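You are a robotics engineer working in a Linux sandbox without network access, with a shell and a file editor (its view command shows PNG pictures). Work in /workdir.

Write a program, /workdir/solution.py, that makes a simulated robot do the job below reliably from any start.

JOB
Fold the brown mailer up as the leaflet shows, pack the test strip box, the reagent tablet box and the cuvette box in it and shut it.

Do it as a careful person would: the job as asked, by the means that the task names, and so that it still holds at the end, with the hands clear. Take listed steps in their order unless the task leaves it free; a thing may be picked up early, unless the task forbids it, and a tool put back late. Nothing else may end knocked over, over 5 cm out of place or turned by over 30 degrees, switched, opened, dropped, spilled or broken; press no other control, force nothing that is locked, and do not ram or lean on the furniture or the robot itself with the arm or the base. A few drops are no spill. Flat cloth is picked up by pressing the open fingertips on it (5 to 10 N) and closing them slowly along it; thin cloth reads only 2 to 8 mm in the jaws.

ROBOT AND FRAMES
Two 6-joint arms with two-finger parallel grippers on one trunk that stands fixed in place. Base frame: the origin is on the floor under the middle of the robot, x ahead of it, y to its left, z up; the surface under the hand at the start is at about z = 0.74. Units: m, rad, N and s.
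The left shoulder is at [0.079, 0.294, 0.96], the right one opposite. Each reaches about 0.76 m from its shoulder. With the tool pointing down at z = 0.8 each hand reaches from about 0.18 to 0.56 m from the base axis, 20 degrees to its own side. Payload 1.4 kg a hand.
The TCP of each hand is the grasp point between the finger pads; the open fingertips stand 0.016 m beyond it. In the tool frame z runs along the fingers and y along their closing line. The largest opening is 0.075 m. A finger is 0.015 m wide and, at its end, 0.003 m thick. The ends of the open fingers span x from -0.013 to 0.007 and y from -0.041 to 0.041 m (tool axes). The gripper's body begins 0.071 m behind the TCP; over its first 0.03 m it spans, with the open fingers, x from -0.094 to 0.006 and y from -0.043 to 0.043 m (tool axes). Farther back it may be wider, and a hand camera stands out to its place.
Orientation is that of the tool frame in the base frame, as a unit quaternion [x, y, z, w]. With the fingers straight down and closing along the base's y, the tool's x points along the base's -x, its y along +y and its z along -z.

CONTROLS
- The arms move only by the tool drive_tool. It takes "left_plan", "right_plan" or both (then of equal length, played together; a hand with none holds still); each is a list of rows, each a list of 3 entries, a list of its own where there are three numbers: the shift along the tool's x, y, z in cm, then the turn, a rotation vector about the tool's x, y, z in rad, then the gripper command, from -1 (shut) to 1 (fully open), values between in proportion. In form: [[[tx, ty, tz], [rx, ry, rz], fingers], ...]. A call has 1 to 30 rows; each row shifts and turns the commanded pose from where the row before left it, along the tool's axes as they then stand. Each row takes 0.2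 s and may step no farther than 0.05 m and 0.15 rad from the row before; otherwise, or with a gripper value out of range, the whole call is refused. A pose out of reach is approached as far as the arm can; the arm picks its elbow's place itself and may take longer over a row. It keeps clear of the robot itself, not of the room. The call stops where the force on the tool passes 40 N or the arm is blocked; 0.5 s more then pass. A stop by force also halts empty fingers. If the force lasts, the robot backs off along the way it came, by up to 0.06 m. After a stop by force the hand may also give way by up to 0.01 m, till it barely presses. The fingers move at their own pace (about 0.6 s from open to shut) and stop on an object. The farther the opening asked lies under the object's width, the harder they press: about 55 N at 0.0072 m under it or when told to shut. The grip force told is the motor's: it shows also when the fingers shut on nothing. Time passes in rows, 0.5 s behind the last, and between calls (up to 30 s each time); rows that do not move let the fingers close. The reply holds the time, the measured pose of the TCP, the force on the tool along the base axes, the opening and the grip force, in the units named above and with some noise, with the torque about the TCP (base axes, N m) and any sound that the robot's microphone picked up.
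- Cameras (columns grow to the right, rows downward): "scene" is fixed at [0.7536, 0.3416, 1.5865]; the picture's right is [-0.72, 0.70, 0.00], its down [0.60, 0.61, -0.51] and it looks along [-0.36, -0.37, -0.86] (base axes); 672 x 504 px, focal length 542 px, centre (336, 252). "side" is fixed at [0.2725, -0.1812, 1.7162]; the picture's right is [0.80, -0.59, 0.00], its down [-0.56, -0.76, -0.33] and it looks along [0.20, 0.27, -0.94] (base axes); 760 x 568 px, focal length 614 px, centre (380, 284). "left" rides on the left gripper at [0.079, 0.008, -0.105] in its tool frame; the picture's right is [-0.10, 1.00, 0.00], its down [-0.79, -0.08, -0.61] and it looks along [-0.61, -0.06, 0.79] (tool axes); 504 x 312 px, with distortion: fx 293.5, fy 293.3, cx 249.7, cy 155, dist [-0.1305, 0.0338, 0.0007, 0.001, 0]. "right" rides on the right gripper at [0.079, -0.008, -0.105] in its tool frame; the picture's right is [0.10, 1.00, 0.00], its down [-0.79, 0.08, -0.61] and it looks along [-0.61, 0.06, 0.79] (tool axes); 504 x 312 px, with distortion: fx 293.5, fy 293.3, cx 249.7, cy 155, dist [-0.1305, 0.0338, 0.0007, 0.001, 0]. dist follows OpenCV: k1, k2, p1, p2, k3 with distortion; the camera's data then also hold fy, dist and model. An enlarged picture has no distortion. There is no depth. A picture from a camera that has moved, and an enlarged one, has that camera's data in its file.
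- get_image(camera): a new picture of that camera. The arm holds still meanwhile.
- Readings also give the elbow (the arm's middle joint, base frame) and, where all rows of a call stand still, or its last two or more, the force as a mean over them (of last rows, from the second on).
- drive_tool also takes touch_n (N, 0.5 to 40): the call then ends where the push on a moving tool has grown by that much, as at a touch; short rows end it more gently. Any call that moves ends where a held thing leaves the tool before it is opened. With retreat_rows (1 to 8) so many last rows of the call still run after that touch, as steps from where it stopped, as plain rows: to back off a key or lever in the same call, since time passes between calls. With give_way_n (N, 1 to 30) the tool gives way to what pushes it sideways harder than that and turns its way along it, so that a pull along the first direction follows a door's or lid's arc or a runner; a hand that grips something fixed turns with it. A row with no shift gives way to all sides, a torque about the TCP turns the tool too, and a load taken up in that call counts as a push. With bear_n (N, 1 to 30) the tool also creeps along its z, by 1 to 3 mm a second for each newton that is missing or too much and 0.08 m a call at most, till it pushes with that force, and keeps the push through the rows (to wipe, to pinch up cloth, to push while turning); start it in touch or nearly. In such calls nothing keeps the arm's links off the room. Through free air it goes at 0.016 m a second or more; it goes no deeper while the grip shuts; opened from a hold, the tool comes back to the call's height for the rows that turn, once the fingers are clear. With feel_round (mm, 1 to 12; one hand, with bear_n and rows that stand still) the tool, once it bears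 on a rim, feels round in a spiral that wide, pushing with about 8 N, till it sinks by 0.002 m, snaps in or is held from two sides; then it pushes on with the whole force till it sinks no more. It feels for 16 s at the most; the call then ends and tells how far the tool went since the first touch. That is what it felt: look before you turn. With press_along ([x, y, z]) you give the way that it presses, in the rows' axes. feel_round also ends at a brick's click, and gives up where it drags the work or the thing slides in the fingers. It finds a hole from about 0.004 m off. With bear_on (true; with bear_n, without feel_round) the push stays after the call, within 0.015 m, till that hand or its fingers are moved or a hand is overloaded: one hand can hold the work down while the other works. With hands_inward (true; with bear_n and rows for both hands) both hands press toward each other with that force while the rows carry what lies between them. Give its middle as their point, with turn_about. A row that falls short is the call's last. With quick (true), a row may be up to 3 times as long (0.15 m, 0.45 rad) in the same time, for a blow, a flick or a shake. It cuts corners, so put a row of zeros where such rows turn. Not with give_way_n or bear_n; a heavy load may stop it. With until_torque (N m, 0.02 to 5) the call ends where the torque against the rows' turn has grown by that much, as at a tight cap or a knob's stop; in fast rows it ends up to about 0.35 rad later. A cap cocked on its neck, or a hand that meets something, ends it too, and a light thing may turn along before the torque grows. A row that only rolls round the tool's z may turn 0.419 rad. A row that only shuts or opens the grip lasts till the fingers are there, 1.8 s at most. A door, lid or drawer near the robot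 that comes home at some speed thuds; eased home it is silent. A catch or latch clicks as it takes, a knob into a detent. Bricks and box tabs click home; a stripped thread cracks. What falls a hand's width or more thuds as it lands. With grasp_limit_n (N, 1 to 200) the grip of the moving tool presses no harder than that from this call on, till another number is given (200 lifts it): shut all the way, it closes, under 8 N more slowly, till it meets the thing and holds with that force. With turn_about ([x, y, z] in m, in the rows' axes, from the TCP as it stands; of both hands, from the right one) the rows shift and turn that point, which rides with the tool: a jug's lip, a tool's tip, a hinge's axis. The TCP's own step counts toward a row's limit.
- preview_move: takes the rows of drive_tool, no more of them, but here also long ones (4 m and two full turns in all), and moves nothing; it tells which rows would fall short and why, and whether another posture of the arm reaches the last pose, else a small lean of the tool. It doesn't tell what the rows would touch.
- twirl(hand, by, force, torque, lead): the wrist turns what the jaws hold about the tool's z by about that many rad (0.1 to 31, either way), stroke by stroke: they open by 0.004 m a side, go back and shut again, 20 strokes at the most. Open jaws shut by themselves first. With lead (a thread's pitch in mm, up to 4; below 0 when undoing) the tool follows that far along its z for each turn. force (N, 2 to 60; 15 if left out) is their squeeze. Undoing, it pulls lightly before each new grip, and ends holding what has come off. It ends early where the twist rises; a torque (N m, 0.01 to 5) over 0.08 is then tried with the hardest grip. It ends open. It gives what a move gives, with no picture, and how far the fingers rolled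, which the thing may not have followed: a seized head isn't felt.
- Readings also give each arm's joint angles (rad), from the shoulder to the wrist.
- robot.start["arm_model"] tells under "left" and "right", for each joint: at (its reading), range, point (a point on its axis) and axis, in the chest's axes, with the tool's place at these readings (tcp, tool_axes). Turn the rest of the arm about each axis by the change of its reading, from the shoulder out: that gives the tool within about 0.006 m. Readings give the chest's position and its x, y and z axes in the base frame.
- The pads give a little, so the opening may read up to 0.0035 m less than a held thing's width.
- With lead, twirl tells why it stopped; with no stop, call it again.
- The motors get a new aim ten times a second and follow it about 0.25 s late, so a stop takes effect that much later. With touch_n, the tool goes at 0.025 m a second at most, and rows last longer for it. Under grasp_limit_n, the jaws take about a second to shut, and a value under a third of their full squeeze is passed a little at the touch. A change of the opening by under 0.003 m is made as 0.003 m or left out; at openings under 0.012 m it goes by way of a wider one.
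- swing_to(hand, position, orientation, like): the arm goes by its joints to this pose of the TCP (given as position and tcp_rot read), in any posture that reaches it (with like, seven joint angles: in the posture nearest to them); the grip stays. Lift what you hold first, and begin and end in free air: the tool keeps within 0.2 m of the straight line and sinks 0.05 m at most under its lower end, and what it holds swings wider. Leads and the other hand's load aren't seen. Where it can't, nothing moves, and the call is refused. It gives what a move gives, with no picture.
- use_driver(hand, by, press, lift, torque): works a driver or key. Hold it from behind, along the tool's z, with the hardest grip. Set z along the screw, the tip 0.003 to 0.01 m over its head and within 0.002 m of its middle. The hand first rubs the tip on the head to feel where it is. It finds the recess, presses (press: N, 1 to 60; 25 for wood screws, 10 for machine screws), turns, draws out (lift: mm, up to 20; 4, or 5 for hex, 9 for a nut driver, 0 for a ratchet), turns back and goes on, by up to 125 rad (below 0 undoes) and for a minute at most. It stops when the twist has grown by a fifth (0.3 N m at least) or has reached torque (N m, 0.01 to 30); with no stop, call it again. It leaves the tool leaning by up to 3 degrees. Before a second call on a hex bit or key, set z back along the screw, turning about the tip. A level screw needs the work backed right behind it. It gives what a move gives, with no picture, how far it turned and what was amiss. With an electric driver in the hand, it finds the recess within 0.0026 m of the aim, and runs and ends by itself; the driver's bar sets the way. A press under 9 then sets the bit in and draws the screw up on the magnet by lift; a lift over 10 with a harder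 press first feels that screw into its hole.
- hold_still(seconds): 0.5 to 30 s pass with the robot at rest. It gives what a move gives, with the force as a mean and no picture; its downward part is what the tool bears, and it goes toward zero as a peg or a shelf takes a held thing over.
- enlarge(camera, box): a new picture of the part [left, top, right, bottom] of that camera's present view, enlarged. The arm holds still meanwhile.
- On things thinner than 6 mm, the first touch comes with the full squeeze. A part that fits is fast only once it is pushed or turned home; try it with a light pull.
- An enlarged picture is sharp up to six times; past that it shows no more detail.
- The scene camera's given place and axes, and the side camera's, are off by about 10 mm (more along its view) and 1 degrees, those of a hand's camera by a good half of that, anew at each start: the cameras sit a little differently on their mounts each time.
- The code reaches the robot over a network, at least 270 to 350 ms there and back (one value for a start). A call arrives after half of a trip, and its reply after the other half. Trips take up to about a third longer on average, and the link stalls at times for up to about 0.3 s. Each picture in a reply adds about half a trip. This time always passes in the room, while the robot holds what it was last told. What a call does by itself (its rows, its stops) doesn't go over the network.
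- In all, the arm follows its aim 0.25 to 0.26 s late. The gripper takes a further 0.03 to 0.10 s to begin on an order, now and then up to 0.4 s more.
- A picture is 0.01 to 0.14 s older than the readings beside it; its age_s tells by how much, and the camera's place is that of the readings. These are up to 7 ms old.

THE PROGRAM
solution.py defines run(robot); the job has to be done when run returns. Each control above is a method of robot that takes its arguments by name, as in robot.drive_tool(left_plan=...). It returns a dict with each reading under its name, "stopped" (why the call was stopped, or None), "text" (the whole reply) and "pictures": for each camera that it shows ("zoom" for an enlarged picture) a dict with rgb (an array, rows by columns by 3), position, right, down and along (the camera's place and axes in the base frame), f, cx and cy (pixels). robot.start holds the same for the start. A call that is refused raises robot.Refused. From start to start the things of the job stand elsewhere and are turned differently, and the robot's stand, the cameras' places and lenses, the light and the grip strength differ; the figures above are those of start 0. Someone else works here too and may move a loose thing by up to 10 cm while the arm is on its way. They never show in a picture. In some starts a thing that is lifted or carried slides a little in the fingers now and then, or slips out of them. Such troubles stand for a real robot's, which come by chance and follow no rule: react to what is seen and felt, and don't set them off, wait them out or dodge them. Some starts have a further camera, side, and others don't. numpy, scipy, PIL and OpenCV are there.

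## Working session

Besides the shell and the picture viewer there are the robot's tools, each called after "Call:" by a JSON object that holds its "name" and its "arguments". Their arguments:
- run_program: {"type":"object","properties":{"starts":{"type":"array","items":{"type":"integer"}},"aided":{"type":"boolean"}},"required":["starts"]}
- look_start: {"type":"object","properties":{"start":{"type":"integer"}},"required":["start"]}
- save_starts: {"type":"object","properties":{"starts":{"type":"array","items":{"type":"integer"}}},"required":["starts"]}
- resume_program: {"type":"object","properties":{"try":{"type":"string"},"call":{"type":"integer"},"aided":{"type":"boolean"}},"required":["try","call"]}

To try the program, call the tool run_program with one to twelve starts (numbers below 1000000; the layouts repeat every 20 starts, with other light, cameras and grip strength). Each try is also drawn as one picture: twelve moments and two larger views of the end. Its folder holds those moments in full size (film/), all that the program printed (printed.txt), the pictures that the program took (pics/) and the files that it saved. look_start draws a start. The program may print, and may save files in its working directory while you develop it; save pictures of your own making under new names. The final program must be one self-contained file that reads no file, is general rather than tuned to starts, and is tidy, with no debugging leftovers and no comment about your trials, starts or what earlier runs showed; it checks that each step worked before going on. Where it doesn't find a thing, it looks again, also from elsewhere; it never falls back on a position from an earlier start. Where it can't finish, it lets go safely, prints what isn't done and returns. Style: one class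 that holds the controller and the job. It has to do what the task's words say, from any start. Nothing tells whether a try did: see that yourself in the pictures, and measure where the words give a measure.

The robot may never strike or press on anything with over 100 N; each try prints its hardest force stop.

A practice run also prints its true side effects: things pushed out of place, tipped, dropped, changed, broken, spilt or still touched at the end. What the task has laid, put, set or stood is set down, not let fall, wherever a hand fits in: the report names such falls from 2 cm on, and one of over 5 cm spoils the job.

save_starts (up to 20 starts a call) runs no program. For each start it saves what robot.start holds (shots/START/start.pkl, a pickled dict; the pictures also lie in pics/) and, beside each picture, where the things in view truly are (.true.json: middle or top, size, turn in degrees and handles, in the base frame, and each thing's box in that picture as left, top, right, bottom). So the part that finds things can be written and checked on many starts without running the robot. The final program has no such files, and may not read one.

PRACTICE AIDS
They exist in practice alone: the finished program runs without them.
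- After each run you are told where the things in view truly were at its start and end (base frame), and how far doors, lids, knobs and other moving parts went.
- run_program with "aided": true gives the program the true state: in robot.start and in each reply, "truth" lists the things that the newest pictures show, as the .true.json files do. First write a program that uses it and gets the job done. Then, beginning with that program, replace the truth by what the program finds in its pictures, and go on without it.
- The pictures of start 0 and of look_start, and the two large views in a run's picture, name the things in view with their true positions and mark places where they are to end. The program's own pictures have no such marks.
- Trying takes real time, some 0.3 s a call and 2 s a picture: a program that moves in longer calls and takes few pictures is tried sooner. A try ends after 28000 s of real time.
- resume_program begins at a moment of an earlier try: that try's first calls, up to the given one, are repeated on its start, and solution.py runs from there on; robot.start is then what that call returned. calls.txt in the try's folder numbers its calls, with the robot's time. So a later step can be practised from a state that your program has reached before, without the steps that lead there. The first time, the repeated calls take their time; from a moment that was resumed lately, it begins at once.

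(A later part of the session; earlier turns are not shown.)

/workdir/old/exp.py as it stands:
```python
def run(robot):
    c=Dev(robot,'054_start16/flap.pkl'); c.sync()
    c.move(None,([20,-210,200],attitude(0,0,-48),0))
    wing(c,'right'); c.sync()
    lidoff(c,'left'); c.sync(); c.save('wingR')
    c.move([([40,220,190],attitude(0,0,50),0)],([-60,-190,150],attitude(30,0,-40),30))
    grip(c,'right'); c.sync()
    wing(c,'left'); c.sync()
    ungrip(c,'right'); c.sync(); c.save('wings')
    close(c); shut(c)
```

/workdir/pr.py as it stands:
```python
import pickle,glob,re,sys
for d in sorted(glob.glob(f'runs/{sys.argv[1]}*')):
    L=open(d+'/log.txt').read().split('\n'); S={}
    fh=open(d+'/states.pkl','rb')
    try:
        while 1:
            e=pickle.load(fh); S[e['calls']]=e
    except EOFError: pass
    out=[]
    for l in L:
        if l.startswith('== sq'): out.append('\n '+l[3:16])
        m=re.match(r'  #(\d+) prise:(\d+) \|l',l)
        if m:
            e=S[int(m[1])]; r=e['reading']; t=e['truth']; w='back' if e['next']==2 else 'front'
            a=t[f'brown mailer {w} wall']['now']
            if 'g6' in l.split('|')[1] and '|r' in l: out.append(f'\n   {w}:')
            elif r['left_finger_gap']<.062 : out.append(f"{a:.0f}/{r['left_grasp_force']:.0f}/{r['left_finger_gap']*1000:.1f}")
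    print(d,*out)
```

```bash
cd /workdir; cat dev.py; cat exp.py; cat l.sh; W=200 ./l.sh 079_start62 . | awk '/== 4/{f=1} f' | grep -v survey: | head -60
```

```text
# ======== development only
import pickle, time, os, sys, glob, traceback
np.set_printoptions(precision=1,suppress=True,linewidth=220)
LOG=open('log.txt','w');T0=time.time()
def log(*a): LOG.write(' '.join(map(str,a))+'\n'); LOG.flush()
NM={'front wall':'front','back wall':'back','lid':'lid','tuck flap':'flap'}
for _h in HANDS: NM.update({f'{_h} front ear':f'{_h} front ear',f'{_h} back ear':f'{_h} back ear',f'{_h} outer wall':f'{_h} outer',f'{_h} wall top':f'{_h} top',f'{_h} inner wall':f'{_h} inner',f'{_h} lid wing':f'{_h} wing'})
def short(n): return ''.join(w[0] for w in n.split()) if ' ' in n else n
class Spy:
    def __init__(s,robot,n=0,truth={}): s.r=robot; s.start=robot.start; s.Refused=robot.Refused; s.n=n; s.truth={**truth,**{t['name']:t for t in robot.start.get('truth',[])}}
    def __getattr__(s,k):
        def f(**kw):
            s.n+=1; r=getattr(s.r,k)(**kw)
            s.truth.update({t['name']:t for t in r.get('truth') or []})
            return r
        return f
_fb=find_boxes
def find_boxes(view,name):
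    R=_fb(view,name); t=DEV.tbox(name)
    if sys._getframe(1).f_code.co_name=='close_look' or sys._getframe(2).f_code.co_name=='close_look':
        log(f'B #{DEV.robot.n} {short(name)}',*[f'{r[0]:.2f} {r[1]} err {None if t is None else np.r_[(r[1]-t)[:2],((r[1]-t)[2]+90)%180-90]}' for r in R if r[0]>.4]); DEV.dump('box',dict(views=[view],name=name,truth=t))
    elif name=='cuvette box': DEV.dump('far',dict(views=[view],truth={b:DEV.tbox(b) for b in BOXES}))
    return R
class Dev(MailerPacker):
    TRUTH=False; DUMP=True; BLIND=False
    def survey(s,*a,**k):
        if not s.BLIND: return super().survey(*a,**k)
        s.place=s.tplace(); s.folds.update(s.tfolds()); s.folds['floor']*=s.folds['back']<30; s.last.update(U=0,V=0,TH=0)
    def __init__(s,robot,ck=None):
        global DEV; DEV=s
        if ck:
            if isinstance(ck,tuple):
                fh=open(f'/workdir/runs/{ck[0]}/states.pkl','rb'); d=None
                try:
                    while 1:
                        e=pickle.load(fh)
                        if e['calls']==ck[1]: d=e
                except EOFError: pass
            else: d=pickle.load(open('/workdir/runs/'+ck+'.pkl','rb'))
            s.__dict__.update(d); s.robot=Spy(robot,d['calls'],d.get('truth',{})); s.reading={**s.reading,**robot.start}
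        else: super().__init__(Spy(robot)); s.bias=np.zeros(3); s.next=0
        s.last={}; s.views=[]; s.__dict__.setdefault('clicks',0); s.__dict__.setdefault('free_sides',(-550,550))
    def save(s,name):
        d={k:v for k,v in s.__dict__.items() if k not in('robot','views')}; d['calls']=s.robot.n; d['truth']=s.robot.truth; d['reading']={k:v for k,v in s.reading.items() if k!='pictures'}
        pickle.dump(d,open(name+'.pkl','ab' if name=='states' else 'wb'))
    def dump(s,kind,d):
        if s.DUMP:
            d['views']=[{k:(cv2.imencode('.png',x)[1] if k=='rgb' else x) for k,x in v.items() if k not in('brown','hidden')} for v in d['views']]
            pickle.dump(d,open(f'{kind}_{s.robot.n:03d}_{len(glob.glob(kind+"_*")):03d}.pkl','wb'))
    def tbox(s,name):
        t=s.robot.truth.get(name)
        if t: return np.array([t['centre'][0]*1000,t['centre'][1]*1000,(t['yaw']+90+180)%360-180])+s.bias
    def tplace(s): return s.tbox('brown mailer')
    def tfolds(s): return {NM[n[13:]]:t['now'] for n,t in s.robot.truth.items() if 'now' in t}|({'floor':s.robot.truth['brown mailer']['tilt']} if s.robot.truth else {})
    def state(s):
        if s.tplace() is None or s.place is None: return ''
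        t=s.robot.truth['brown mailer']; st={**s.tfolds(),**dict(zip(('U','V','TH'),s.in_mailer_frame(s.tplace())))}
        o=' '.join(f'{short(k)}={v:.0f}' for k,v in st.items() if abs(v-s.last.get(k,0))>1.2); s.last.update({k:v for k,v in st.items() if abs(v-s.last.get(k,0))>1.2}); return o
    def move(s,left=None,right=None,**kw):
        try: super().move(left,right,**kw)
        finally:
            f=sys._getframe(1)
            while f.f_code.co_name in('drive','sweep','look_from','rest','guide'): f=f.f_back
            o=f"  #{s.robot.n} {f.f_code.co_name}:{f.f_lineno}"
            for h,w in zip(HANDS,(left,right)):
                if w is not None:
                    w=w[-1] if isinstance(w,list) else w; p=s.pose(h,kw.get('place'))[0]
                    o+=f" |{h[0]} {p.round().astype(int)} e{p-w[0]} F{np.round(s.reading[h+'_wrist_force']).astype(int)} g{s.gap(h):.1f}"
            ex=[l[:60]+l[60:][-70:] for l in s.reading['text'].split('\n') if not (l.startswith(('left_','right_','time','chest','stops so')) or 'joints allow' in l)]
            log(o,*ex,'>',s.state()); s.save('states')
    def wait(s,seconds): super().wait(seconds); log(f'  #{s.robot.n} wait >',s.state()); s.save('states')
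    def let_go(s): log('X let_go',repr(sys.exc_info()[1])); super().let_go()
    def solve_errors(s,shots):
        p=s.place; c=super().solve_errors(shots)
        if s.tplace() is not None: s.bias=s.bias+s.place-s.tplace()
        log(f'C cost {c:.1f} shots {len(shots)} coarse {p} -> {s.place} bias {s.bias}'); return c
    def is_packed(s,name):
        sh=[round(float(share_inside(v,name,s.place)),2) for v in s.views]; t=s.tbox(name); t=None if t is None else s.in_mailer_frame(t)
        log('B inside',short(name),*sh,'true',t,s.robot.truth.get(name,{}).get('tilt'))
        return super().is_packed(name)
    def search(s):
        r=super().search(); log('B search',s.free_sides,{short(k):(len(v),v[:1]) for k,v in r.items()}); return r
    def estimate(s,views,creases):
        p,f=s.place.copy(),dict(s.folds); s.dump('sv',dict(views=views,place=p,folds=f,creases=creases,tplace=s.tplace(),tfolds=s.tfolds())); t0=time.time()
        if not super().estimate(views,creases):
            log('X estimate failed')
            if not s.TRUTH: return False
        tf=s.tfolds()
        log(f'S #{s.robot.n} {s.place} err {None if s.tplace() is None else s.place-s.tplace()}',' '.join(f'{short(k)}={v:.0f}'+(f'({s.folds[k]:.0f})' if abs(s.folds[k]-v)>2.5 else '') for k,v in tf.items() if abs(v)>2.5 or abs(s.folds[k])>2.5) if tf else {short(k):round(v) for k,v in s.folds.items() if abs(v)>2})
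        if s.TRUTH: s.place=s.tplace(); s.folds.update(tf); s.folds['floor']*=s.folds['back']<30
        s.last.update(U=0,V=0,TH=0); s.save('states'); return True
    def go(s,last=99):
        for i,(text,step) in enumerate(list(s.steps())):
            if s.next<=i<=last:
                log(f'== {i} {text}{s.free_depth if i==1 else str()}: call {s.robot.n} t {s.reading["time"]:.0f} real {time.time()-T0:.0f}'); s.next=i; s.save(f'ck{i}')
                try: step()
                except (Trouble,s.robot.Refused) as e: log('X FAILED',text,repr(e)); return
                except Exception: log('X',traceback.format_exc()); return
        s.next=last+1; s.save(f'ck{last+1}'); log(f'== end: call {s.robot.n} t {s.reading["time"]:.0f} real {time.time()-T0:.0f}')
        for b in BOXES:
            if s.tbox(b) is not None: log('E',b,s.in_mailer_frame(s.tbox(b)),s.robot.truth[b]['centre'][2],s.robot.truth[b]['tilt'])
def run(robot):
    Dev(robot).go()
#!/bin/bash
# l.sh [run number] [egrep pattern]: the logs of a run's starts
n=${1:-$(ls runs | sort -V | tail -1 | cut -d_ -f1)}; [ "$n" = . ] && n=$(ls runs | sort -V | tail -1 | cut -d_ -f1)
for d in runs/${n}*; do echo "#### $d"; grep -E "${2:-^[^ ]|LIMIT|stopp|reach}" $d/log.txt | cut -c1-${W:-230}; cat $d/printed.txt; done
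== 4 prise the front wall up: call 149 t 252 real 387
  #150 prise:1118 |l [-83 105  13] e[0.7 0.8 1. ] F[ 0 -1  1] g63.7 |r [  2 -31  42] e[ 1.5 -0.7  0.8] F[-2 -1  1] g0.0 > 
  #151 prise:1119 |r [-1 -2  0] e[-0.7 -2.3 -2.1] F[ 2  0 11] g0.0 > back=47
  #152 prise:1120 |l [-87 103  -3] e[-3.3 -0.7 -3.2] F[-1  0 23] g63.7 > 
  #153 prise:1121 |l [-86 103  -4] e[-2.2 -0.8 -4.8] F[ 0  0 20] g54.1 > 
  #154 prise:1125 |l [-86 103  -2] e[-1.2 -0.6 -4.5] F[-1  1 20] g53.8 > front=4
  #155 prise:1125 |l [-85 103   1] e[-1.  -0.9 -4.9] F[-2  0 21] g53.8 > front=8
  #156 prise:1125 |l [-84 103   4] e[-0.4 -0.9 -4.7] F[-3  0 22] g53.8 > front=14
  #157 prise:1125 |l [-83 103   6] e[-0.4 -1.4 -4.9] F[-4  1 22] g53.8 > front=18 lfe=-2
  #158 prise:1125 |l [-82 102   8] e[-0.1 -1.6 -5.5] F[-3  0 23] g53.8 > front=24
  #159 prise:1125 |l [-79 102  11] e[ 0.5 -1.5 -5.6] F[-4  0 22] g53.8 > front=30
  #160 prise:1125 |l [-77 103  13] e[ 0.9 -1.1 -5.8] F[-4  1 23] g53.8 > front=36 lfe=-3
  #161 prise:1125 |l [-77 103  13] e[ 1.  -1.1 -5.8] F[-3  0 23] g53.8 > 
  #162 prise:1125 |l [-77 103  13] e[ 1.  -1.1 -5.8] F[-3  1 24] g53.8 > 
  #163 prise:1125 |l [-81 102   9] e[ 0.3 -1.7 -4.9] F[ 2 -2 22] g53.8 > front=24
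  #164 prise:1125 |l [-85 102   4] e[-1.4 -2.  -4.5] F[ 2 -1 21] g53.8 > front=14 lfe=-1
  #165 prise:1127 |l [-87 103   7] e[-3.8 -1.  -1. ] F[-4  5 -5] g60.8 |r [-2 -3 -2] e[-2.  -3.3 -3.7] F[ 2  0 18] g0.0 > 
  #166 prise:1128 |l [-75 108  49] e[-2.   3.7 -7.9] F[  2   1 -23] g61.4 > rfe=3 front=17 ro=11 rbe=9 lfe=-10 back=15 lo=-11 floor=11 U=7 V=4 TH=-3
  #167 prise:1129 |r [  0 -28  42] e[0.4 2.8 0.7] F[ 4  2 -3] g0.0 > rfe=1 front=12 ro=5 rbe=2 lfe=-8 back=26 lo=-9
X estimate failed
X estimate failed
X FAILED prise the front wall up Interrupted('the mailer is not where it was')
```

```bash
cd /workdir; W=200 ./l.sh 079_start70 . | awk '/== 5/{f=1} f' | grep -v survey: | head -70; python pr.py 079 | cut -c1-200 | head -40
```

```text
== 5 fold the front wall: call 166 t 281 real 459
  #167 drag:1088 |l [371 137   1] e[-13.1   1.6  -1.4] F[-7  1 12] g0.0 |r [ 397 -144   -4] e[12.5 -9.1 -6. ] F[-2  0  1] g0.0 > U=28 V=-5 TH=-5
  #168 drag:1090 |l [384 133  51] e[ 0.4 -1.6 -1.1] F[ 0 -1 -2] g0.0 |r [ 383 -136   51] e[-0.8 -1.  -1. ] F[ 0 -1 -2] g0.0 > U=39 V=-7 TH=-7
S #179 [388.   -6.2  -3.1] err [-0.8 -0.1  0.3] front=14 back=49(43) lw=11
  #180 overfold_front:1165 |l [36 -1 45] e[-0.1  0.   0.1] F[-6  3  1] g0.0 |r [-122  -24   57] e[-0.6 -0.6  0.4] F[ 0 -1  2] g0.0 > back=44 lid=-0
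  #181 overfold_front:1166 |l [ 23 -22  -2] e[-7.1  4.3 -3.9] F[ 1  1 27] g0.0 |r [-122  -25    8] e[-0.5 -1.   1.5] F[-1  0  2] g0.0 > 
  #182 overfold_front:1167 |r [-116  -20    8] e[-1.9  3.5  1.6] F[-4  0  1] g0.0 > 
  #183 overfold_front:1168 |r [-51 -17  63] e[24.1  6.8 13.8] F[-3 -2  0] g0.0 > front=17
  #184 overfold_front:1172 |r [-16 -36  24] e[-0.8 -8.  -3.6] F[-1 -1  1] g0.0 > 
  #185 wait > 
  #186 overfold_front:1175 |r [-94 -49 101] e[ 0.1  0.6 -0.9] F[ 1  2 -1] g0.0 > 
  #187 overfold_front:1177 |l [36 -1 44] e[-0.1 -0.3 -0.6] F[ 1 -1 -1] g0.0 > U=2
S #198 [388.   -6.3  -3.1] err [-1.8 -0.2  0.3] front=17 lfe=0(-3) back=44 lw=11
  #199 overfold_front:1165 |l [35  1 45] e[-0.6  1.9 -0.3] F[-5  4 -1] g0.0 |r [-122  -24   60] e[-0.7 -0.2  0.9] F[-1 -1  2] g0.0 > U=2
  #200 overfold_front:1166 |l [ 24 -21  -1] e[-6.4  5.  -3.4] F[ 3  1 26] g0.0 |r [-121  -23    9] e[-0.1  0.4  0.2] F[0 0 2] g0.0 > 
  #201 overfold_front:1167 |r [-115  -20   10] e[-1.4  3.4  1.3] F[-5  0  2] g0.0 > 
  #202 overfold_front:1168 |r [-51 -16  64] e[24.5  7.6 14.3] F[-2 -2 -1] g0.0 > 
  #203 overfold_front:1172 |r [-16 -36  24] e[-0.2 -8.2 -4.2] F[-1 -1  1] g0.0 > 
  #204 wait > 
  #205 overfold_front:1175 |r [-94 -49 102] e[ 0.3  0.4 -0.3] F[ 1  2 -2] g0.0 > 
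  #206 overfold_front:1177 |l [36 -3 44] e[ 0.5 -1.8 -1. ] F[ 6 -4 -2] g0.0 > 
S #217 [388.   -6.8  -3.1] err [-1.8 -0.6  0.3] front=17 lfe=0(-4) back=44 lw=11
  #218 overfold_front:1165 |l [37  0 45] e[ 0.6  1.1 -0. ] F[ 6 -2 -1] g0.0 |r [-122  -24   59] e[-1.4 -0.4 -0.2] F[0 0 1] g0.0 > U=2
  #219 overfold_front:1166 |l [ 25 -20  -1] e[-5.1  6.  -3.4] F[ 3  0 26] g0.0 |r [-122  -24   10] e[-0.8 -0.3  1.1] F[0 0 2] g0.0 > 
  #220 overfold_front:1167 |r [-115  -21   11] e[-1.6  3.1  1.4] F[-5 -2  1] g0.0 > 
  #221 overfold_front:1168 |r [-51 -16  63] e[24.7  7.4 13.8] F[-2 -3  0] g0.0 > 
  #222 overfold_front:1172 |r [-16 -36  24] e[-0.6 -8.1 -3.8] F[-2 -1  1] g0.0 > 
  #223 wait > 
  #224 overfold_front:1175 |r [-94 -49 102] e[0.1 0.2 0.1] F[3 3 0] g0.0 > 
  #225 overfold_front:1177 |l [35 -1 44] e[-0.9 -0.4 -1.3] F[ 6 -3 -1] g0.0 > 
S #236 [387.7  -6.9  -3.1] err [-1.  -0.8  0.3] front=17 lfe=0(-3) back=44 lw=11
X FAILED fold the front wall Trouble('it did not take')
runs/079_start52 
   back: -0/23/54.2 4/24/54.1 8/23/54.1 14/23/54.1 18/22/54.1 24/22/53.9 30/22/53.9 36/24/54.2 36/24/54.2 36/24/54.2 26/23/54.1 14/23/54.2 
   back: 14/0/61.1 
   front: 0/25/52.8 5/25/52.6 10/25/52.6 14/24/52.6 19/24/52.6 25/23/52.5 32/24/52.5 38/23/52.5 38/23/52.5 38/23/52.5 26/23/52.5 15/23/52.5 13/0/59.4 13/0/59.4
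runs/079_start62 
   back: -0/25/54.4 4/24/54.1 8/24/54.1 14/24/54.1 18/23/54.1 24/23/54.1 30/22/53.8 36/23/53.8 36/22/53.8 36/23/53.8 25/23/54.1 14/24/54.1 
   back: 11/1/61.4 
   front: -0/26/54.1 4/24/53.8 8/24/53.8 14/24/53.8 18/24/53.8 24/24/53.8 30/23/53.8 36/23/53.8 36/23/53.8 36/23/53.8 24/24/53.8 14/24/53.8 
   front: 17/2/61.4
runs/079_start66 
   back: 0/23/54.2 4/22/54.2 8/22/54.2 13/21/54.2 18/21/53.8 24/21/53.8 29/20/53.8 35/26/53.8 35/26/53.8 35/26/53.8 24/27/53.8 13/27/54.2 
   back: 11/2/61.2 
   front: 0/22/57.3 5/21/57.3 10/22/54.2 14/22/54.2 19/22/54.2 25/22/54.2 31/22/54.2 37/22/54.2 37/22/54.2 37/22/54.2 26/22/54.2 14/22/54.2 
   front: 14/0/61.2
runs/079_start67 
   back: -0/25/54.0 4/23/54.0 8/23/54.0 13/23/53.8 18/22/53.8 24/23/53.8 29/22/53.8 35/23/53.8 35/23/53.8 35/24/53.8 24/24/54.0 14/24/54.0 
   back: 12/0/61.2 
   front: 0/21/55.4 5/24/54.2 9/24/54.0 14/23/54.0 19/24/54.0 25/24/54.2 31/24/54.2 37/24/54.2 37/24/54.2 37/23/54.2 26/23/54.2 15/24/54.2 
   front: 15/0/61.2
runs/079_start69 
   back: 0/22/53.2 5/22/53.2 10/22/53.2 15/22/53.2 20/21/53.2 25/22/53.2 31/21/53.2 37/21/53.0 37/21/53.0 37/21/53.0 26/22/52.8 15/23/52.4 10/0/59.4 10/0/59.4 
   front: 0/22/56.6 5/21/54.0 9/21/54.0 14/22/54.0 19/21/54.0 25/20/54.0 31/21/54.0 37/21/54.0 37/21/54.0 37/21/54.0 26/21/54.0 15/21/54.0 
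   front: 15/0/61.0
runs/079_start70 
   back: 0/24/56.1 4/23/55.8 10/21/55.5 14/23/54.0 19/24/54.0 25/24/54.0 31/23/54.0 37/24/54.0 37/24/54.0 37/24/54.0 26/24/54.0 14/23/54.0 
   back: 15/0/61.2 
   front: 0/22/55.8 5/21/55.8 9/24/54.0 14/24/54.0 19/24/54.0 25/23/54.0 31/24/54.0 37/23/54.0 37/23/54.0 37/23/54.0 25/23/54.0 14/24/54.0 
   front: 14/0/61.2
runs/079_start73 
   back: 0/12/54.6 4/21/54.1 9/21/54.1 13/21/54.1 18/20/54.1 24/24/54.1 30/24/54.1 36/24/54.1 36/24/54.1 36/24/54.1 25/24/54.1 14/24/54.1 14/0/59.8 14/0/61.1 
   front: 0/20/55.9 4/21/54.1 9/22/54.1 14/22/54.1 19/22/54.1 24/21/54.1 31/22/54.1 37/22/54.1 37/21/54.1 37/22/54.1 25/21/54.1 15/22/54.1 
   front: 14/0/61.1
runs/079_start74 
   back: 0/21/58.3 4/22/58.0 10/21/57.7 14/22/54.2 19/22/54.2 25/23/54.2 31/22/54.2 37/21/54.2 37/22/54.2 37/22/54.2 26/22/54.2 15/22/54.2 
   back: 15/0/61.2 
   front: 0/23/53.4 5/22/53.1 10/22/53.1 15/22/53.1 20/22/53.1 26/21/53.1 32/22/53.1 38/22/53.1 38/22/53.1 38/21/53.1 26/21/53.1 15/21/53.1 
   front: 13/0/60.0
runs/079_start76 
   back: -0/24/54.0 3/23/54.0 8/24/54.0 13/23/54.0 18/23/53.6 24/22/53.6 30/22/53.6 36/22/53.6 36/24/54.0 36/24/54.0 25/25/54.0 14/24/54.0 
   back: 14/0/61.2 
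```

```bash
cd /workdir; W=200 ./l.sh 079_start76 . | awk '/== 13/{f=1} f' | grep -v survey: | head -120
```

```text
== 13 pack the test strip box: call 370 t 670 real 1431
B inside tsb 0.0 0.0 0.0 0.0 0.0 0.0 true [ -11.9  427.4 -180.8] 0
  #371 close_look:939 |l [336 431 118] e[-3.9  0.4  1.8] F[-2  0  0] g74.9 > back=89 U=-2
B #372 tsb 0.97 [377.2 430.9   1. ] err [-1.8 -0.1  0.8] 0.52 [814.7 407.4  -5. ] err [435.7 -23.6  -5.2]
  #373 pick_up:987 |l [370 432   7] e[0.9 0.9 1.1] F[-1 -1  2] g66.1 > 
  #374 pick_up:989 |l [370 432   7] e[0.8 1.  0.6] F[1 1 0] g0.0 > 
X let_go Interrupted('the test strip box was missed')
  #375 let_go:767 |l [317 430  90] e[ 1.  -0.9 -0.9] F[ 2  0 -2] g0.0 > 
  #376 let_go:767 |r [ 358 -201  165] e[-1.4  0.8 -2.5] F[ 1  0 -1] g74.9 > 
S #387 [398.5   4.1   1.1] err [ 1.5  1.1 -0.1] ro=90 rfe=90 rt=80 ri=99 front=91 li=98 rbe=90 lt=81 lo=90 back=89 lfe=90 lbe=90 lw=10(14) lid=1(4)
B inside tsb 0.0 0.0 0.0 0.0 0.0 0.0 true [ -33.3  333.6 -179.9] 0
  #388 close_look:939 |l [337 429 117] e[-2.6 -2.   0.6] F[-2 -1  0] g74.9 > U=-2
B #389 tsb 0.97 [359.1 338.1   0. ] err [ 0.1  1.1 -1.2] 0.50 [811.9 409.7  -2. ] err [453.   72.7  -3.2]
  #390 close_look:939 |l [320 338 116] e[-1.2 -0.2  0.4] F[3 0 0] g74.9 > 
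B #391 tsb 0.97 [357.6 338.3   1. ] err [-1.4  1.3 -0.2] 0.55 [811.7 414.5   4. ] err [452.8  77.5   2.8]
  #392 pick_up:987 |l [349 337   7] e[-0.8 -1.   0.6] F[0 0 2] g66.1 > 
  #393 pick_up:989 |l [349 338   6] e[-0.7 -0.5 -0.1] F[0 0 0] g41.0 > 
  #394 carry:996 |l [393  58  13] e[-0.6  1.2  1.4] F[ 0 -1  2] g41.0 > 
  #395 carry:1003 |l [388  57 102] e[-0.6 -0.  -0.1] F[ 0  0 -1] g47.1 > 
S #406 [398.2   4.6   0.9] err [ 1.2  1.6 -0.3] ro=90 rfe=90 rt=80 ri=99 front=91 li=98 rbe=90 lt=81 lo=90 back=89 lfe=90 lbe=90 lw=10(14) lid=1
B inside tsb 0.75 1.71 0.53 1.62 0.0 0.59 true [   4.7   55.3 -180.7] 0
== 14 pack the reagent tablet box: call 406 t 733 real 1505
B inside rtb 0.0 0.0 0.0 0.0 0.0 0.0 true [ 98.4 422.9  -0.7] 0
  #407 close_look:939 |l [451 431 119] e[0.1 1.7 3. ] F[-6 -2 -1] g74.9 > U=-1 V=-2
B #408 rtb 0.95 [487.9 429.2   0. ] err [-2.1  0.2 -0.2]
  #409 pick_up:987 |l [480 429   7] e[ 0.1 -0.5  0.6] F[0 0 2] g63.8 > 
  #410 pick_up:989 |l [480 428   6] e[ 0.  -1.1  0.2] F[0 0 0] g39.5 > 
  #411 carry:996 |l [392   4  10] e[-1.8 -0.1  1.1] F[0 0 3] g39.5 > 
  #412 carry:1003 |l [389   3  98] e[ 0.2 -1.4 -0.6] F[ 1 -1 -3] g45.6 > 
S #423 [398.2   4.1   0.9] err [ 1.2  1.1 -0.3] ro=90 rfe=90 rt=80 ri=99 front=91 li=98 rbe=90 lt=81 lo=90 back=89 lfe=90 lbe=90 lw=10(14) lid=1
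B inside rtb 1.03 1.15 1.02 1.17 0.66 0.62 true [ 3.8  0.8 -0.7] 0
== 15 pack the cuvette box: call 423 t 764 real 1542
B inside cb 0.02 0.0 0.0 0.0 0.0 0.0 true [ -25.  -430.8    0.3] 0
  #424 close_look:939 |r [ 348 -425  117] e[-0.7  2.   0.7] F[-3  1 -1] g74.9 > U=-1
B #425 cb 0.96 [ 386.3 -427.2    1.5] err [ 6.3 -0.2  0.3]
  #426 pick_up:987 |r [ 378 -428    8] e[-0.1 -0.3  1.7] F[0 0 1] g67.6 > 
  #427 pick_up:989 |r [ 378 -427    7] e[0.1 0.2 1.2] F[-1  0  0] g43.3 > 
  #428 carry:996 |r [394 -51  10] e[-0.5 -2.5 -1.7] F[-1 -1  4] g43.3 > 
  #429 carry:1003 |r [389 -50 100] e[-0.4 -0.8 -1.9] F[ 2  1 -2] g49.0 > 
S #440 [398.2   4.3   1.1] err [ 1.2  1.3 -0.1] ro=90 rfe=90 rt=80 ri=99 front=91 li=98 rbe=90 lt=81 lo=90 back=89 lfe=90 lbe=90 lw=10(14) lid=1
B inside cb 1.17 0.83 1.21 0.55 0.32 0.0 true [ -2.3 -56.2  -0.9] 0
== 16 fold the flap and the right wing: call 440 t 795 real 1578
  #441 lid_held:1241 |l [ 54  77 121] e[-0.5  4.9  2.1] F[-1  1  1] g39.5 > U=-1 V=-1
  #442 lid_held:1242 |l [ 53  76 119] e[-1.1  4.4  0.6] F[2 1 0] g2.3 > lw=2 lid=1
  #443 lid_held:1245 |l [ 53  76 119] e[-1.   3.6  0.2] F[1 1 1] g2.3 > 
  #444 fold_flap:1354 |r [ 82   0 212] e[-0.9  0.3  2.6] F[-1  0  3] g0.0 > 
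  #445 fold_flap:1355 |r [ 43  -2 207] e[-9.6 -1.7 -4. ] F[6 2 1] g0.0 > lw=4 flap=10 U=-5 TH=-3
  #446 fold_flap:1355 |r [ 30  -1 205] e[-1.3 -0.8 -2.9] F[7 1 3] g0.0 > lw=6 flap=19 U=-7
  #447 fold_flap:1355 |r [ 26   0 201] e[ 4.9 -0.   0. ] F[5 0 6] g0.0 > lid=2 flap=25
  #448 fold_flap:1355 |r [ 24   0 200] e[7.1 0.4 2.5] F[ 6 -1  5] g0.0 > flap=27
  #449 fold_flap:1355 |r [ 23   0 196] e[10.5  1.6  4.6] F[ 0 -2  5] g0.0 > flap=31
  #450 fold_flap:1355 |r [ 22   0 195] e[12.7  2.   5.6] F[7 3 5] g0.0 > flap=33
  #451 fold_flap:1355 |r [ 18   0 192] e[13.5  3.4  8.1] F[6 1 7] g0.0 > flap=40
  #452 fold_flap:1355 |r [ 15   0 190] e[13.8  4.   9.1] F[6 1 6] g0.0 > flap=46
  #453 fold_flap:1355 |r [ 14   0 188] e[14.   4.6 10.6] F[7 3 6] g0.0 > flap=51
  #454 fold_flap:1355 |r [ 10   0 180] e[11.7  5.4 10.4] F[4 2 6] g0.0 > flap=66
  #455 fold_flap:1355 |r [  0  -6 163] e[ 2.5 -0.2  1.5] F[0 1 5] g0.0 > flap=97 U=-5
  #456 fold_flap:1355 |r [ -1 -10 146] e[-5.7 -7.6 -6.8] F[-1 -2  4] g0.0 > lw=4 flap=116
  #457 wait > U=-3
  #458 fold_flap:1357 |r [ 15 -62 262] e[ 0.4  1.3 -2.4] F[ 0  0 -2] g0.0 > flap=68 TH=-1
  #459 fold_flap:1358 |r [  20 -209  199] e[ 0.4  1.3 -0.6] F[-6  2 -1] g0.0 > 
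S #465 [397.6   6.2  -0.3] err [ 1.6  2.2 -0.6] ro=90 rfe=90 rt=80 ri=99 front=91 li=98 rbe=90 lt=81 lo=90 back=90 lfe=90 lbe=90 lw=3(14) flap=68
  #466 fold_wing:1370 |r [  79 -127  110] e[ 2.6 -3.4 -0.5] F[ 0 -1  2] g0.0 > U=-2 V=-2
  #467 fold_wing:1371 |r [ 31 -70 113] e[10.5 -2.   2.6] F[ 2 -5 -1] g0.0 > lw=15 rw=24 U=-19 V=10 TH=-9
  #468 fold_wing:1372 |r [ 34 -63 113] e[13.4 -3.1  1.6] F[ 5 -5 -1] g0.0 > rw=26
  #469 wait > 
  #470 fold_wing:1374 |r [  21 -179  166] e[-2.3  0.4 -2. ] F[ 0  1 -2] g0.0 > lw=5 rw=12 U=-10 V=-3 TH=-1
  #471 lid_held:1248 |l [ 52 167 155] e[-2.2  0.7  2.1] F[-5 -2  1] g24.3 > lw=8 U=-8
S #482 [391.3   3.5  -2.4] err [ 1.3  0.5 -0.6] ro=90 rfe=90 rt=80 ri=99 front=91 li=98 rbe=90 lt=81 lo=90 back=90 lfe=90 lbe=90 lw=8(14) rw=12 flap=68
  #483 lid_held:1241 |l [ 55  72 119] e[0.1 0.3 0.2] F[ 4  0 -1] g39.9 > U=-1
  #484 lid_held:1242 |l [ 55  72 118] e[-0.  -0.2 -0. ] F[1 0 0] g2.3 > lw=4
  #485 lid_held:1245 |l [ 54  72 119] e[-0.1 -0.3  0.3] F[5 0 0] g2.3 > 
  #486 fold_wing:1370 |r [  72 -130  111] e[ 0.2 -1.7  1.1] F[0 0 2] g0.0 > 
  #487 fold_wing:1371 |r [ 28 -68 113] e[3.7 0.2 2. ] F[ 0 -2 -1] g0.0 > rw=132 V=1
  #488 fold_wing:1372 |r [ 32 -62 113] e[ 4.1 -0.9  1.6] F[-1 -2  0] g0.0 > rw=145
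  #489 fold_wing:1372 |r [ 36 -56 111] e[ 3.7 -1.3  1.6] F[ 2 -1 -3] g0.0 > rw=154 U=1
  #490 wait > 
  #491 fold_wing:1374 |r [  27 -181  169] e[ 0.5 -2.2 -0.3] F[-1  1 -2] g0.0 > rw=90
  #492 lid_held:1248 |l [ 52 166 152] e[-1.5  0.1 -0.4] F[-4 -2  0] g24.3 > lw=9
S #503 [393.1   5.9  -2.5] err [ 1.1  0.9 -0.7] ro=90 rfe=90 rt=80 ri=99 front=91 li=98 rbe=90 lt=81 lo=90 back=90 lfe=90 lbe=90 lw=9(14) rw=90 flap=68
== 17 fold the left wing: call 503 t 923 real 1862
  #504 front_wall_held:1221 |r [-54 -54  34] e[-0.2  0.1  0.1] F[-2 -1  1] g36.1 > 
  #505 front_wall_held:1222 |r [-54 -54  33] e[-0.2  0.1 -0.6] F[-2  0  3] g2.3 > 
  #506 front_wall_held:1225 |r [-58 -56  31] e[-2.8 -1.7 -2.9] F[-2 -2  9] g2.3 > floor=2
S #512 [393.    3.9  -2.6] err [-0.  -1.  -0.8] ro=90 rfe=90 rt=80 ri=99 front=90(87) li=98 rbe=90 lt=81 lo=90 back=90(87) lfe=90 lbe=90 lw=9(14) rw=90 lid=0(6) flap=68
  #513 fold_wing:1370 |l [ 63 129 111] e[-4.8  0.6 -0. ] F[ 5  2 -1] g0.0 > 
  #514 fold_wing:1371 |l [ 28  65 111] e[ 4.1 -0.7  3. ] F[-2  1 -1] g0.0 > front=88 lw=133 lid=-1 floor=0
  #515 fold_wing:1372 |l [ 34  59 112] e[4.9 0.4 3.4] F[0 2 0] g0.0 > lw=145
  #516 fold_wing:1372 |l [ 39  54 109] e[5.2 1.  2.3] F[-2  2  1] g0.0 > lw=157
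  #517 wait > 
  #518 fold_wing:1374 |l [ 24 179 167] e[0.  0.4 0.4] F[ 1  0 -2] g0.0 > lw=92
  #519 front_wall_held:1229 |r [ -57 -102   98] e[ 2.6 -0.8 -0.6] F[ 0  1 -3] g30.4 > 
S #530 [393.8   4.8  -2.6] err [0.8 0.8 0.2] ro=90 rfe=90 rt=80 ri=99 front=89 li=98 rbe=90 lt=81 lo=90 back=89 lfe=90 lbe=90 lw=92 rw=90 flap=68
== 18 shut the lid: call 530 t 976 real 1988
  #531 shut:1406 |l [66 15 42] e[ 0.6 -0.2 -0.1] F[ 5  0 -4] g0.0 |r [ 45  15 192] e[-1.  -0.2  1.1] F[1 1 1] g28.1 > 
  #532 shut:1411 |r [ 41  11 165] e[-5.7 -4.  -3.5] F[-5 -4  3] g28.1 > lid=2 flap=96
  #533 shut:1411 |r [ 29  12 165] e[-5.8 -2.6 -3. ] F[3 4 8] g23.2 > lid=7 flap=90
  #534 shut:1411 |r [ 15  13 163] e[-6.7 -2.2 -2.6] F[3 2 7] g23.2 > back=91 lid=12 flap=84
  #535 shut:1411 |r [  6  13 161] e[-1.7 -2.  -1.2] F[3 1 6] g23.2 > lid=17 flap=80
  #536 shut:1411 |r [-14  12 151] e[-6.2 -2.5 -1.6] F[1 0 8] g23.2 > front=89 lid=30 flap=68
  #537 shut:1411 |r [-29  12 137] e[-8.8 -3.3 -1.8] F[-2  1  6] g27.0 > lid=43 U=3
  #538 shut:1412 |l [64 14 42] e[ 3.8 -0.5  0.1] F[4 0 1] g0.0 > 
  #539 shut:1413 |r [-29  15 126] e[-1.3  0.2 -1.9] F[ 0 -1  3] g30.0 > lid=46 flap=69
  #540 shut:1413 |r [-29  13 118] e[-0.3 -1.4 -2.7] F[2 2 3] g33.8 > lid=49 flap=79
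  #541 shut:1413 |r [-29  13 110] e[-0.4 -3.2 -3.6] F[-4 -4  2] g37.2 > lid=52 flap=90
  #542 shut:1413 |r [-26  12 106] e[-1.3 -5.2 -3.6] F[0 2 2] g37.2 > lid=53 flap=101
  #543 shut:1413 |r [-20  13 103] e[-1.2 -6.8 -2.6] F[-5 -1  4] g34.2 > flap=113
  #544 shut:1413 |r [-22  13  97] e[-0.1 -7.7 -1.5] F[-3 -1  5] g34.6 > lid=56 flap=114
  #545 shut:1413 |r [-23  14  92] e[ 3.1 -8.4 -0.9] F[0 2 4] g35.0 > lid=59
  #546 shut:1413 |r [-24  14  92] e[ 4.8 -8.7 -0.7] F[-2  0  4] g35.0 > 
  #549 shut:1413 |r [-25  16  90] e[10.3 -8.   2. ] F[ 0 -2  1] g31.5 > lid=62 flap=118
  #550 shut:1413 |r [-28  17  89] e[11.6 -6.   2.9] F[3 1 1] g31.5 > flap=117 V=1
  #551 shut:1413 |r [-30  17  89] e[12.  -4.6  4. ] F[3 2 2] g31.5 > 
  #552 shut:1416 |r [-31  14  81] e[ 3.8 -0.6  0.5] F[-2 -1  2] g37.6 > lid=68 flap=104
  #553 shut:1416 |r [-38  14  77] e[ 0.5 -1.5 -1. ] F[-2 -2  2] g37.6 > lid=76 flap=101 U=1
  #554 shut:1416 |r [-38  13  75] e[ 1.6 -1.7  1.5] F[-4 -3  9] g37.6 > lid=79 flap=99 V=-1
  #555 shut:1416 |r [-38  14  75] e[ 1.4 -1.1  5. ] F[-3 -3 17] g37.2 > 
  #556 shut:1416 |r [-38  14  75] e[ 1.6 -1.3  7.4] F[-3 -5 21] g37.2 > 
  #557 wait > 
  #558 shut:1419 |l [ 89 220 102] e[-0.5 -0.4  2. ] F[-7 -2  0] g0.0 |r [ -70 -105  169] e[-0.6 -0.2  0.8] F[4 2 1] g37.6 > 
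```

```bash
cd /workdir; W=200 ./l.sh 079_start76 . | awk '/#558/{f=1} f' | grep -v survey: | head -60; W=200 ./l.sh 079_start67 . | awk '/== 18/{f=1} f' | grep -v survey: | head -40; grep -n -A8 '^TUCK' p1_geom.py p2_vision.py p3_ctrl.py
```

```text
  #558 shut:1419 |l [ 89 220 102] e[-0.5 -0.4  2. ] F[-7 -2  0] g0.0 |r [ -70 -105  169] e[-0.6 -0.2  0.8] F[4 2 1] g37.6 > 
  #559 wait > 
S #570 [394.2   3.9  -2.2] err [ 0.2  0.9 -0.4] ro=90 rfe=90 rt=80 ri=99 front=89 li=98 rbe=90 lt=81 lo=90 back=91 lfe=90 lbe=90 lw=92 rw=90 lid=79 flap=99(85)
  #571 shut:1406 |l [64 14 42] e[-1.3 -1.5 -0.3] F[ 6 -2 -2] g0.0 |r [ 46  14 191] e[-0.8 -0.8  0.6] F[1 0 1] g28.1 > 
  #572 shut:1411 |r [ 41   8 160] e[-5.2 -7.1 -8.3] F[-5 -4 -2] g28.1 > 
  #573 shut:1411 |r [ 24   6 156] e[-10.6  -9.4 -11.4] F[3 2 0] g23.2 > 
  #574 shut:1411 |r [ 12   7 155] e[-10.2  -8.2 -10.7] F[4 3 1] g23.2 > 
  #575 shut:1411 |r [  1   8 155] e[-7.2 -6.8 -6.5] F[3 2 0] g23.2 > 
  #576 shut:1411 |r [-14  10 147] e[-6.5 -5.1 -5.7] F[3 3 0] g23.2 > 
  #577 shut:1411 |r [-25  11 135] e[-4.5 -4.3 -4.1] F[3 2 1] g27.4 > 
  #578 shut:1412 |l [58 14 42] e[-1.5 -0.9 -0.2] F[ 2 -1 -1] g0.0 > U=-2
  #579 shut:1413 |r [-29  12 124] e[-1.8 -3.5 -3.1] F[2 1 0] g30.0 > 
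  #580 shut:1413 |r [-28  15 127] e[-2.4 -2.8 -3.3] F[-2 -2  1] g30.0 > 
  #581 shut:1413 |r [-29  13 118] e[-1.  -4.9 -4.4] F[ 3  3 -1] g34.2 > 
  #582 shut:1413 |r [-27  13 112] e[ 0.3 -6.2 -3.4] F[4 3 0] g37.2 > 
  #583 shut:1413 |r [-21  13 107] e[ 3.8 -7.4 -2.4] F[1 2 0] g37.2 > 
  #584 shut:1413 |r [-24  15 107] e[ 4.1 -6.5 -2.2] F[1 0 0] g37.2 > 
  #585 shut:1413 |r [-18  15 104] e[ 5.8 -7.1 -0.7] F[0 1 1] g34.2 > 
  #586 shut:1413 |r [-22  15  96] e[ 5.8 -6.6 -0.7] F[0 0 1] g34.2 > 
  #587 shut:1413 |r [-25  17  92] e[ 7.2 -4.8  0.3] F[0 1 2] g34.2 > 
  #588 shut:1413 |r [-29  15  89] e[ 9.2 -5.   2. ] F[2 1 0] g31.2 > 
  #589 shut:1413 |r [-30  16  89] e[10.5 -4.5  3.1] F[2 0 2] g31.2 > 
  #590 shut:1416 |r [-28  15  86] e[ 7.3 -0.3  5.4] F[-5 -4 12] g37.6 > U=-4
  #591 shut:1416 |r [-28  16  83] e[10.   1.1  4.7] F[ 0 -2  8] g37.6 > li=98
  #592 shut:1416 |r [-31  16  78] e[8.3 1.  4.7] F[ 0 -2 10] g38.0 > floor=4
  #593 shut:1416 |r [-31  16  76] e[8.5 1.1 5.7] F[ 1 -3 14] g38.0 > 
  #594 shut:1416 |r [-30  16  74] e[9.3 1.5 7.2] F[ 2 -5 18] g38.0 > 
  #595 wait > 
  #596 shut:1419 |l [ 92 220 102] e[1.8 0.1 2.2] F[-8 -2  0] g0.0 |r [ -70 -105  168] e[0.2 0.4 0.3] F[1 1 1] g38.0 > floor=0 U=-14 V=2 TH=3
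  #597 wait > 
S #608 [380.9   6.9   0.8] err [ 1.   0.9 -0.5] ro=90 rfe=90 rt=80 ri=99 front=89 li=98 rbe=90 lt=81 lo=90 back=91 lfe=90 lbe=90 lw=92 rw=90 lid=79(92) flap=99(85)
== end: call 608 t 1116 real 2193
E test strip box [   7.7   51.  -173.5] 0.751 0
E reagent tablet box [10.  -4.1  7.5] 0.752 0
E cuvette box [  7.2 -63.   11.5] 0.751 0
== 18 shut the lid: call 491 t 929 real 1918
  #492 shut:1406 |l [64 15 42] e[-1.1  0.5 -0.2] F[ 5 -1 -3] g0.0 |r [ 46  16 192] e[-0.6  1.   1. ] F[6 3 2] g28.6 > 
  #493 shut:1411 |r [ 39  12 164] e[-7.4 -2.7 -5. ] F[-6 -3  2] g28.6 > lid=4 flap=99
  #494 shut:1411 |r [ 26  12 162] e[-8.3 -3.  -5.6] F[3 2 4] g24.0 > lid=9 flap=96
  #495 shut:1411 |r [ 15  13 161] e[-7.3 -2.3 -5.2] F[5 3 5] g24.0 > back=91 lid=14 flap=90
  #496 shut:1411 |r [  6  13 158] e[-1.7 -2.3 -3.6] F[4 1 3] g24.0 > lid=18 flap=88 U=-2
  #497 shut:1411 |r [ -9  13 151] e[-1.  -2.3 -2. ] F[3 2 5] g24.0 > lid=27 flap=79
  #498 shut:1411 |r [-23  13 137] e[-2.5 -2.4 -1.9] F[ 0 -1  3] g28.1 > lid=38 flap=77
  #499 shut:1412 |l [59 16 41] e[-1.4  0.6 -1.1] F[ 1  0 -1] g0.0 > 
  #500 shut:1413 |r [-29  13 126] e[-1.8 -2.4 -1.7] F[0 0 4] g31.2 > lid=44
  #501 shut:1413 |r [-29  13 126] e[-2.9 -3.6 -2.4] F[-2 -3  2] g31.2 > 
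  #502 shut:1413 |r [-31  13 119] e[-3.6 -5.5 -2.8] F[1 1 2] g34.3 > lid=48 flap=82
  #503 shut:1413 |r [-30  12 109] e[-4.3 -8.2 -5.2] F[0 1 2] g37.2 > lid=53 flap=95
  #504 shut:1413 |r [-29  13 110] e[-4.1 -9.  -5.8] F[-3 -4  3] g37.2 > U=0
  #505 shut:1413 |r [-25  13 105] e[ -4.1 -10.3  -6.3] F[-2  2  4] g37.4 > lid=54 flap=104 V=2
  #506 shut:1413 |r [-19  14 103] e[ -3.2 -10.9  -4.9] F[-6 -4  4] g34.6 > flap=113 U=4
  #507 shut:1413 |r [-22  14  96] e[ -3.2 -11.1  -5.3] F[-3 -2  5] g34.6 > lid=58
  #508 shut:1413 |r [-24  15  92] e[ -0.4 -11.   -4.5] F[-3 -2  4] g34.6 > lid=60
  #509 shut:1413 |r [-24  16  92] e[  1.5 -10.3  -4. ] F[-3 -4  2] g34.1 > 
  #510 shut:1413 |r [-25  17  90] e[ 7.  -8.8 -1.2] F[0 0 4] g30.7 > lid=62 flap=117
  #511 shut:1413 |r [-27  17  90] e[ 9.6 -7.   0.6] F[1 1 1] g30.7 > 
  #512 shut:1413 |r [-29  18  90] e[10.9 -4.9  2. ] F[4 4 0] g30.7 > 
  #513 shut:1416 |r [-32  15  82] e[3.1 0.4 1.4] F[0 2 4] g37.9 > lid=67 flap=104
  #514 shut:1416 |r [-37  15  77] e[ 1.1 -0.3 -0.8] F[-2 -1  1] g37.9 > lid=76 flap=100 U=2
  #515 shut:1416 |r [-38  14  72] e[ 1.4 -0.8 -1.7] F[-4 -2  3] g37.9 > lid=84 flap=96
  #516 shut:1416 |r [-38  14  69] e[ 1.9 -1.  -1.1] F[-4  0  2] g37.7 > lid=87 flap=92
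  #517 shut:1416 |r [-38  14  66] e[ 1.8 -0.8 -1.4] F[-2  0  3] g37.7 > lid=90 flap=90
  #518 wait > 
  #519 shut:1419 |l [ 91 221 101] e[0.9 0.5 0.8] F[-8 -3  1] g0.0 |r [ -69 -106  168] e[ 0.7 -0.7 -0.2] F[-3 -1 -2] g37.9 > 
  #520 wait > 
S #531 [394.9   9.8  -1. ] err [ 0.8  0.5 -0.3] rfe=90 rt=81 ri=98 ro=90 front=89 rbe=90 back=91 lfe=90 rw=93(90) lo=90 lid=90(88) lt=82 li=98 lbe=90 lw=95(90) flap=90(85)
== end: call 531 t 1003 real 2033
E test strip box [  3.3  56.6 179.3] 0.751 0
E reagent tablet box [  5.2   0.6 179.3] 0.752 0
E cuvette box [ -2.8 -55.5   0.3] 0.751 0
p1_geom.py:58:TUCK = [(47, 74, 22, -4, 0, -3), (50, 82, 26, -12, 1, -3.5), (52, 95, 30, -20, 2.5, -4), (53, 108, 32, -25, 4, -4.5),
p1_geom.py-59-        (54, 120, 32, -25, 4.7, -4.8), (59, 119, 31, -25, 4.7, -4.8), (64, 115, 27, -25, 5, -5),
p1_geom.py-60-        (69, 110, 22, -25, 5, -5)]
p1_geom.py-61-
p1_geom.py-62-
p1_geom.py-63-def blank_panels():
p1_geom.py-64-    """Name -> (parent, point on the crease, crease axis, outline) for every panel of the blank.
p1_geom.py-65-
p1_geom.py-66-    The floor's own crease stands for the whole mailer rocking on the foot of its back wall.
```

```bash
cd /workdir; for s in 52 66 67 69 73 74 76 77 78 79; do echo "## $s"; W=170 ./l.sh 079_start$s . | awk '/== 5/{f=1} /== 6/{f=0} f' | grep -E 'overfold_front:11(66|67|68|70|72)' | sed -e 's/|l[^|]*|/|/' | cut -c1-150; done; ls runs/079_start76 runs/079_start76/film | head -40
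```

```text
## 52
  #187 overfold_front:1166 |r [-123  -25    5] e[-0.9 -0.9  0.8] F[0 1 1] g0.0 > 
  #188 overfold_front:1167 |r [-115  -22    5] e[-0.8  1.8  0.3] F[-5 -1  1] g0.0 > front=11
  #189 overfold_front:1168 |r [-66 -21  54] e[9.6 2.5 4.7] F[-6 -3 -1] g0.0 > front=80
  #190 overfold_front:1172 |r [-18 -31  28] e[-2.9 -3.  -0.1] F[-7 -2 13] g0.0 > front=146 rfe=-23 lfe=-23
## 66
  #188 overfold_front:1166 |r [-122  -24    7] e[-0.5 -0.4  1.1] F[0 1 2] g0.0 > 
  #189 overfold_front:1167 |r [-112  -22    9] e[1.4 1.9 2.5] F[-4  0  3] g0.0 > 
  #190 overfold_front:1168 |r [-66 -21  57] e[9.4 2.3 7.1] F[-6 -2 -2] g0.0 > front=78
  #191 overfold_front:1172 |r [-16 -31  29] e[-0.1 -2.5  1.5] F[-7 -2 11] g0.0 > rfe=-18 front=144 lfe=-18
## 67
  #174 overfold_front:1166 |r [-122  -25    7] e[ 0.2 -1.2  1.1] F[0 0 1] g0.0 > 
  #175 overfold_front:1167 |r [-114  -23    7] e[-0.4  1.1  1.6] F[-6 -2  1] g0.0 > front=13
  #176 overfold_front:1168 |r [-67 -22  55] e[8.3 1.6 5.1] F[-5 -3 -2] g0.0 > front=78
  #177 overfold_front:1172 |r [-17 -30  28] e[-2.  -2.2  0.6] F[-7 -2 13] g0.0 > rfe=-21 front=145 lfe=-21
## 69
  #187 overfold_front:1166 |r [-120  -24    8] e[ 1.7 -0.3  1.4] F[-1  1  1] g0.0 > 
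  #188 overfold_front:1167 |r [-115  -24    8] e[-1.   0.1  1.4] F[-5 -2  2] g0.0 > front=13
  #189 overfold_front:1168 |r [-68 -23  55] e[7.2 0.9 5.5] F[-5 -2 -2] g0.0 > front=78
  #190 overfold_front:1172 |r [-17 -29  28] e[-1.8 -0.7  0.3] F[-9 -4 14] g0.0 > lfe=-21 rfe=-21 front=145
## 73
  #174 overfold_front:1166 |r [-123  -24    7] e[-1.7  0.2 -0.2] F[1 0 1] g0.0 > 
  #175 overfold_front:1167 |r [-114  -22    8] e[-0.5  1.9  1.6] F[-6 -2  1] g0.0 > 
  #176 overfold_front:1168 |r [-67 -21  55] e[7.9 2.4 5.1] F[-6 -1 -1] g0.0 > front=78
  #177 overfold_front:1172 |r [-17 -32  28] e[-2.  -3.5 -0.1] F[-8 -4 12] g0.0 > lfe=-23 rfe=-23 front=145
## 74
  #178 overfold_front:1166 |r [-125  -26    4] e[-2.8 -1.9 -0.4] F[0 0 1] g0.0 > 
  #179 overfold_front:1167 |r [-113  -22    7] e[1.  2.1 2.2] F[-5  1  1] g0.0 > 
  #180 overfold_front:1168 |r [-66 -21  54] e[8.8 2.8 4.9] F[-5  0 -1] g0.0 > front=78
  #181 overfold_front:1172 |r [-16 -31  28] e[-0.7 -3.   0.2] F[-8 -2 13] g0.0 > front=146 rfe=-24 lfe=-24
## 76
  #174 overfold_front:1166 |r [-123  -23    6] e[-1.2  1.1  2.5] F[0 0 2] g0.0 > 
  #175 overfold_front:1167 |r [-115  -22    5] e[-1.   1.4  1.4] F[-3 -1  3] g0.0 > front=11
  #176 overfold_front:1168 |r [-67 -22  53] e[8.  1.7 3.7] F[-5 -2 -2] g0.0 > front=78
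  #177 overfold_front:1172 |r [-18 -32  25] e[-2.8 -4.2 -2.4] F[-9 -4 16] g0.0 > rfe=-27 front=147 lfe=-27
## 77
  #182 overfold_front:1166 |r [-124  -25    6] e[-2.2 -1.3  1.9] F[0 0 2] g0.0 > 
  #183 overfold_front:1167 |r [-115  -23    5] e[-0.8  0.4  0.4] F[-3  1  2] g0.0 > front=10
  #184 overfold_front:1168 |r [-67 -23  55] e[8.  0.6 5.4] F[-5 -2 -2] g0.0 > front=78
  #185 overfold_front:1172 |r [-16 -30  28] e[-0.3 -2.1  0.7] F[-7 -2 14] g0.0 > rfe=-23 front=146 lfe=-23
## 78
  #182 overfold_front:1166 |r [-123  -24    5] e[-1.2  0.2  0.1] F[0 1 2] g0.0 > 
  #183 overfold_front:1167 |r [-113  -21    7] e[1.1 2.6 2.5] F[-6 -1  0] g0.0 > 
  #184 overfold_front:1168 |r [-66 -21  55] e[9.1 3.  6. ] F[-4 -1 -2] g0.0 > front=78
  #185 overfold_front:1172 |r [-15 -30  29] e[ 0.1 -1.6  1.4] F[-7 -2 12] g0.0 > rfe=-19 front=144 lfe=-19
## 79
  #263 overfold_front:1166 |r [-123  -24    5] e[-1.6 -0.5 -0.2] F[0 0 2] g0.0 > 
  #264 overfold_front:1167 |r [-114  -22    7] e[-0.2  1.9  1.9] F[-4  0  2] g0.0 > 
  #265 overfold_front:1168 |r [-66 -22  55] e[8.9 2.2 5.3] F[-5 -2 -2] g0.0 > front=80
  #266 overfold_front:1172 |r [-17 -31  28] e[-1.8 -2.9 -0.1] F[-9 -5 13] g0.0 > lfe=-22 rfe=-22 front=146
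runs/079_start76:
box_047_000.pkl
box_053_001.pkl
box_055_002.pkl
box_061_003.pkl
box_063_004.pkl
box_069_005.pkl
box_372_006.pkl
box_389_007.pkl
box_391_008.pkl
box_408_009.pkl
box_425_010.pkl
calls.txt
ck0.pkl
ck1.pkl
ck10.pkl
ck100.pkl
ck11.pkl
ck12.pkl
ck13.pkl
ck14.pkl
ck15.pkl
ck16.pkl
ck17.pkl
ck18.pkl
ck2.pkl
ck3.pkl
ck4.pkl
ck5.pkl
ck6.pkl
ck7.pkl
ck8.pkl
ck9.pkl
far_045_000.pkl
far_045_001.pkl
far_045_002.pkl
far_045_003.pkl
far_045_004.pkl
far_045_005.pkl
far_045_006.pkl
```

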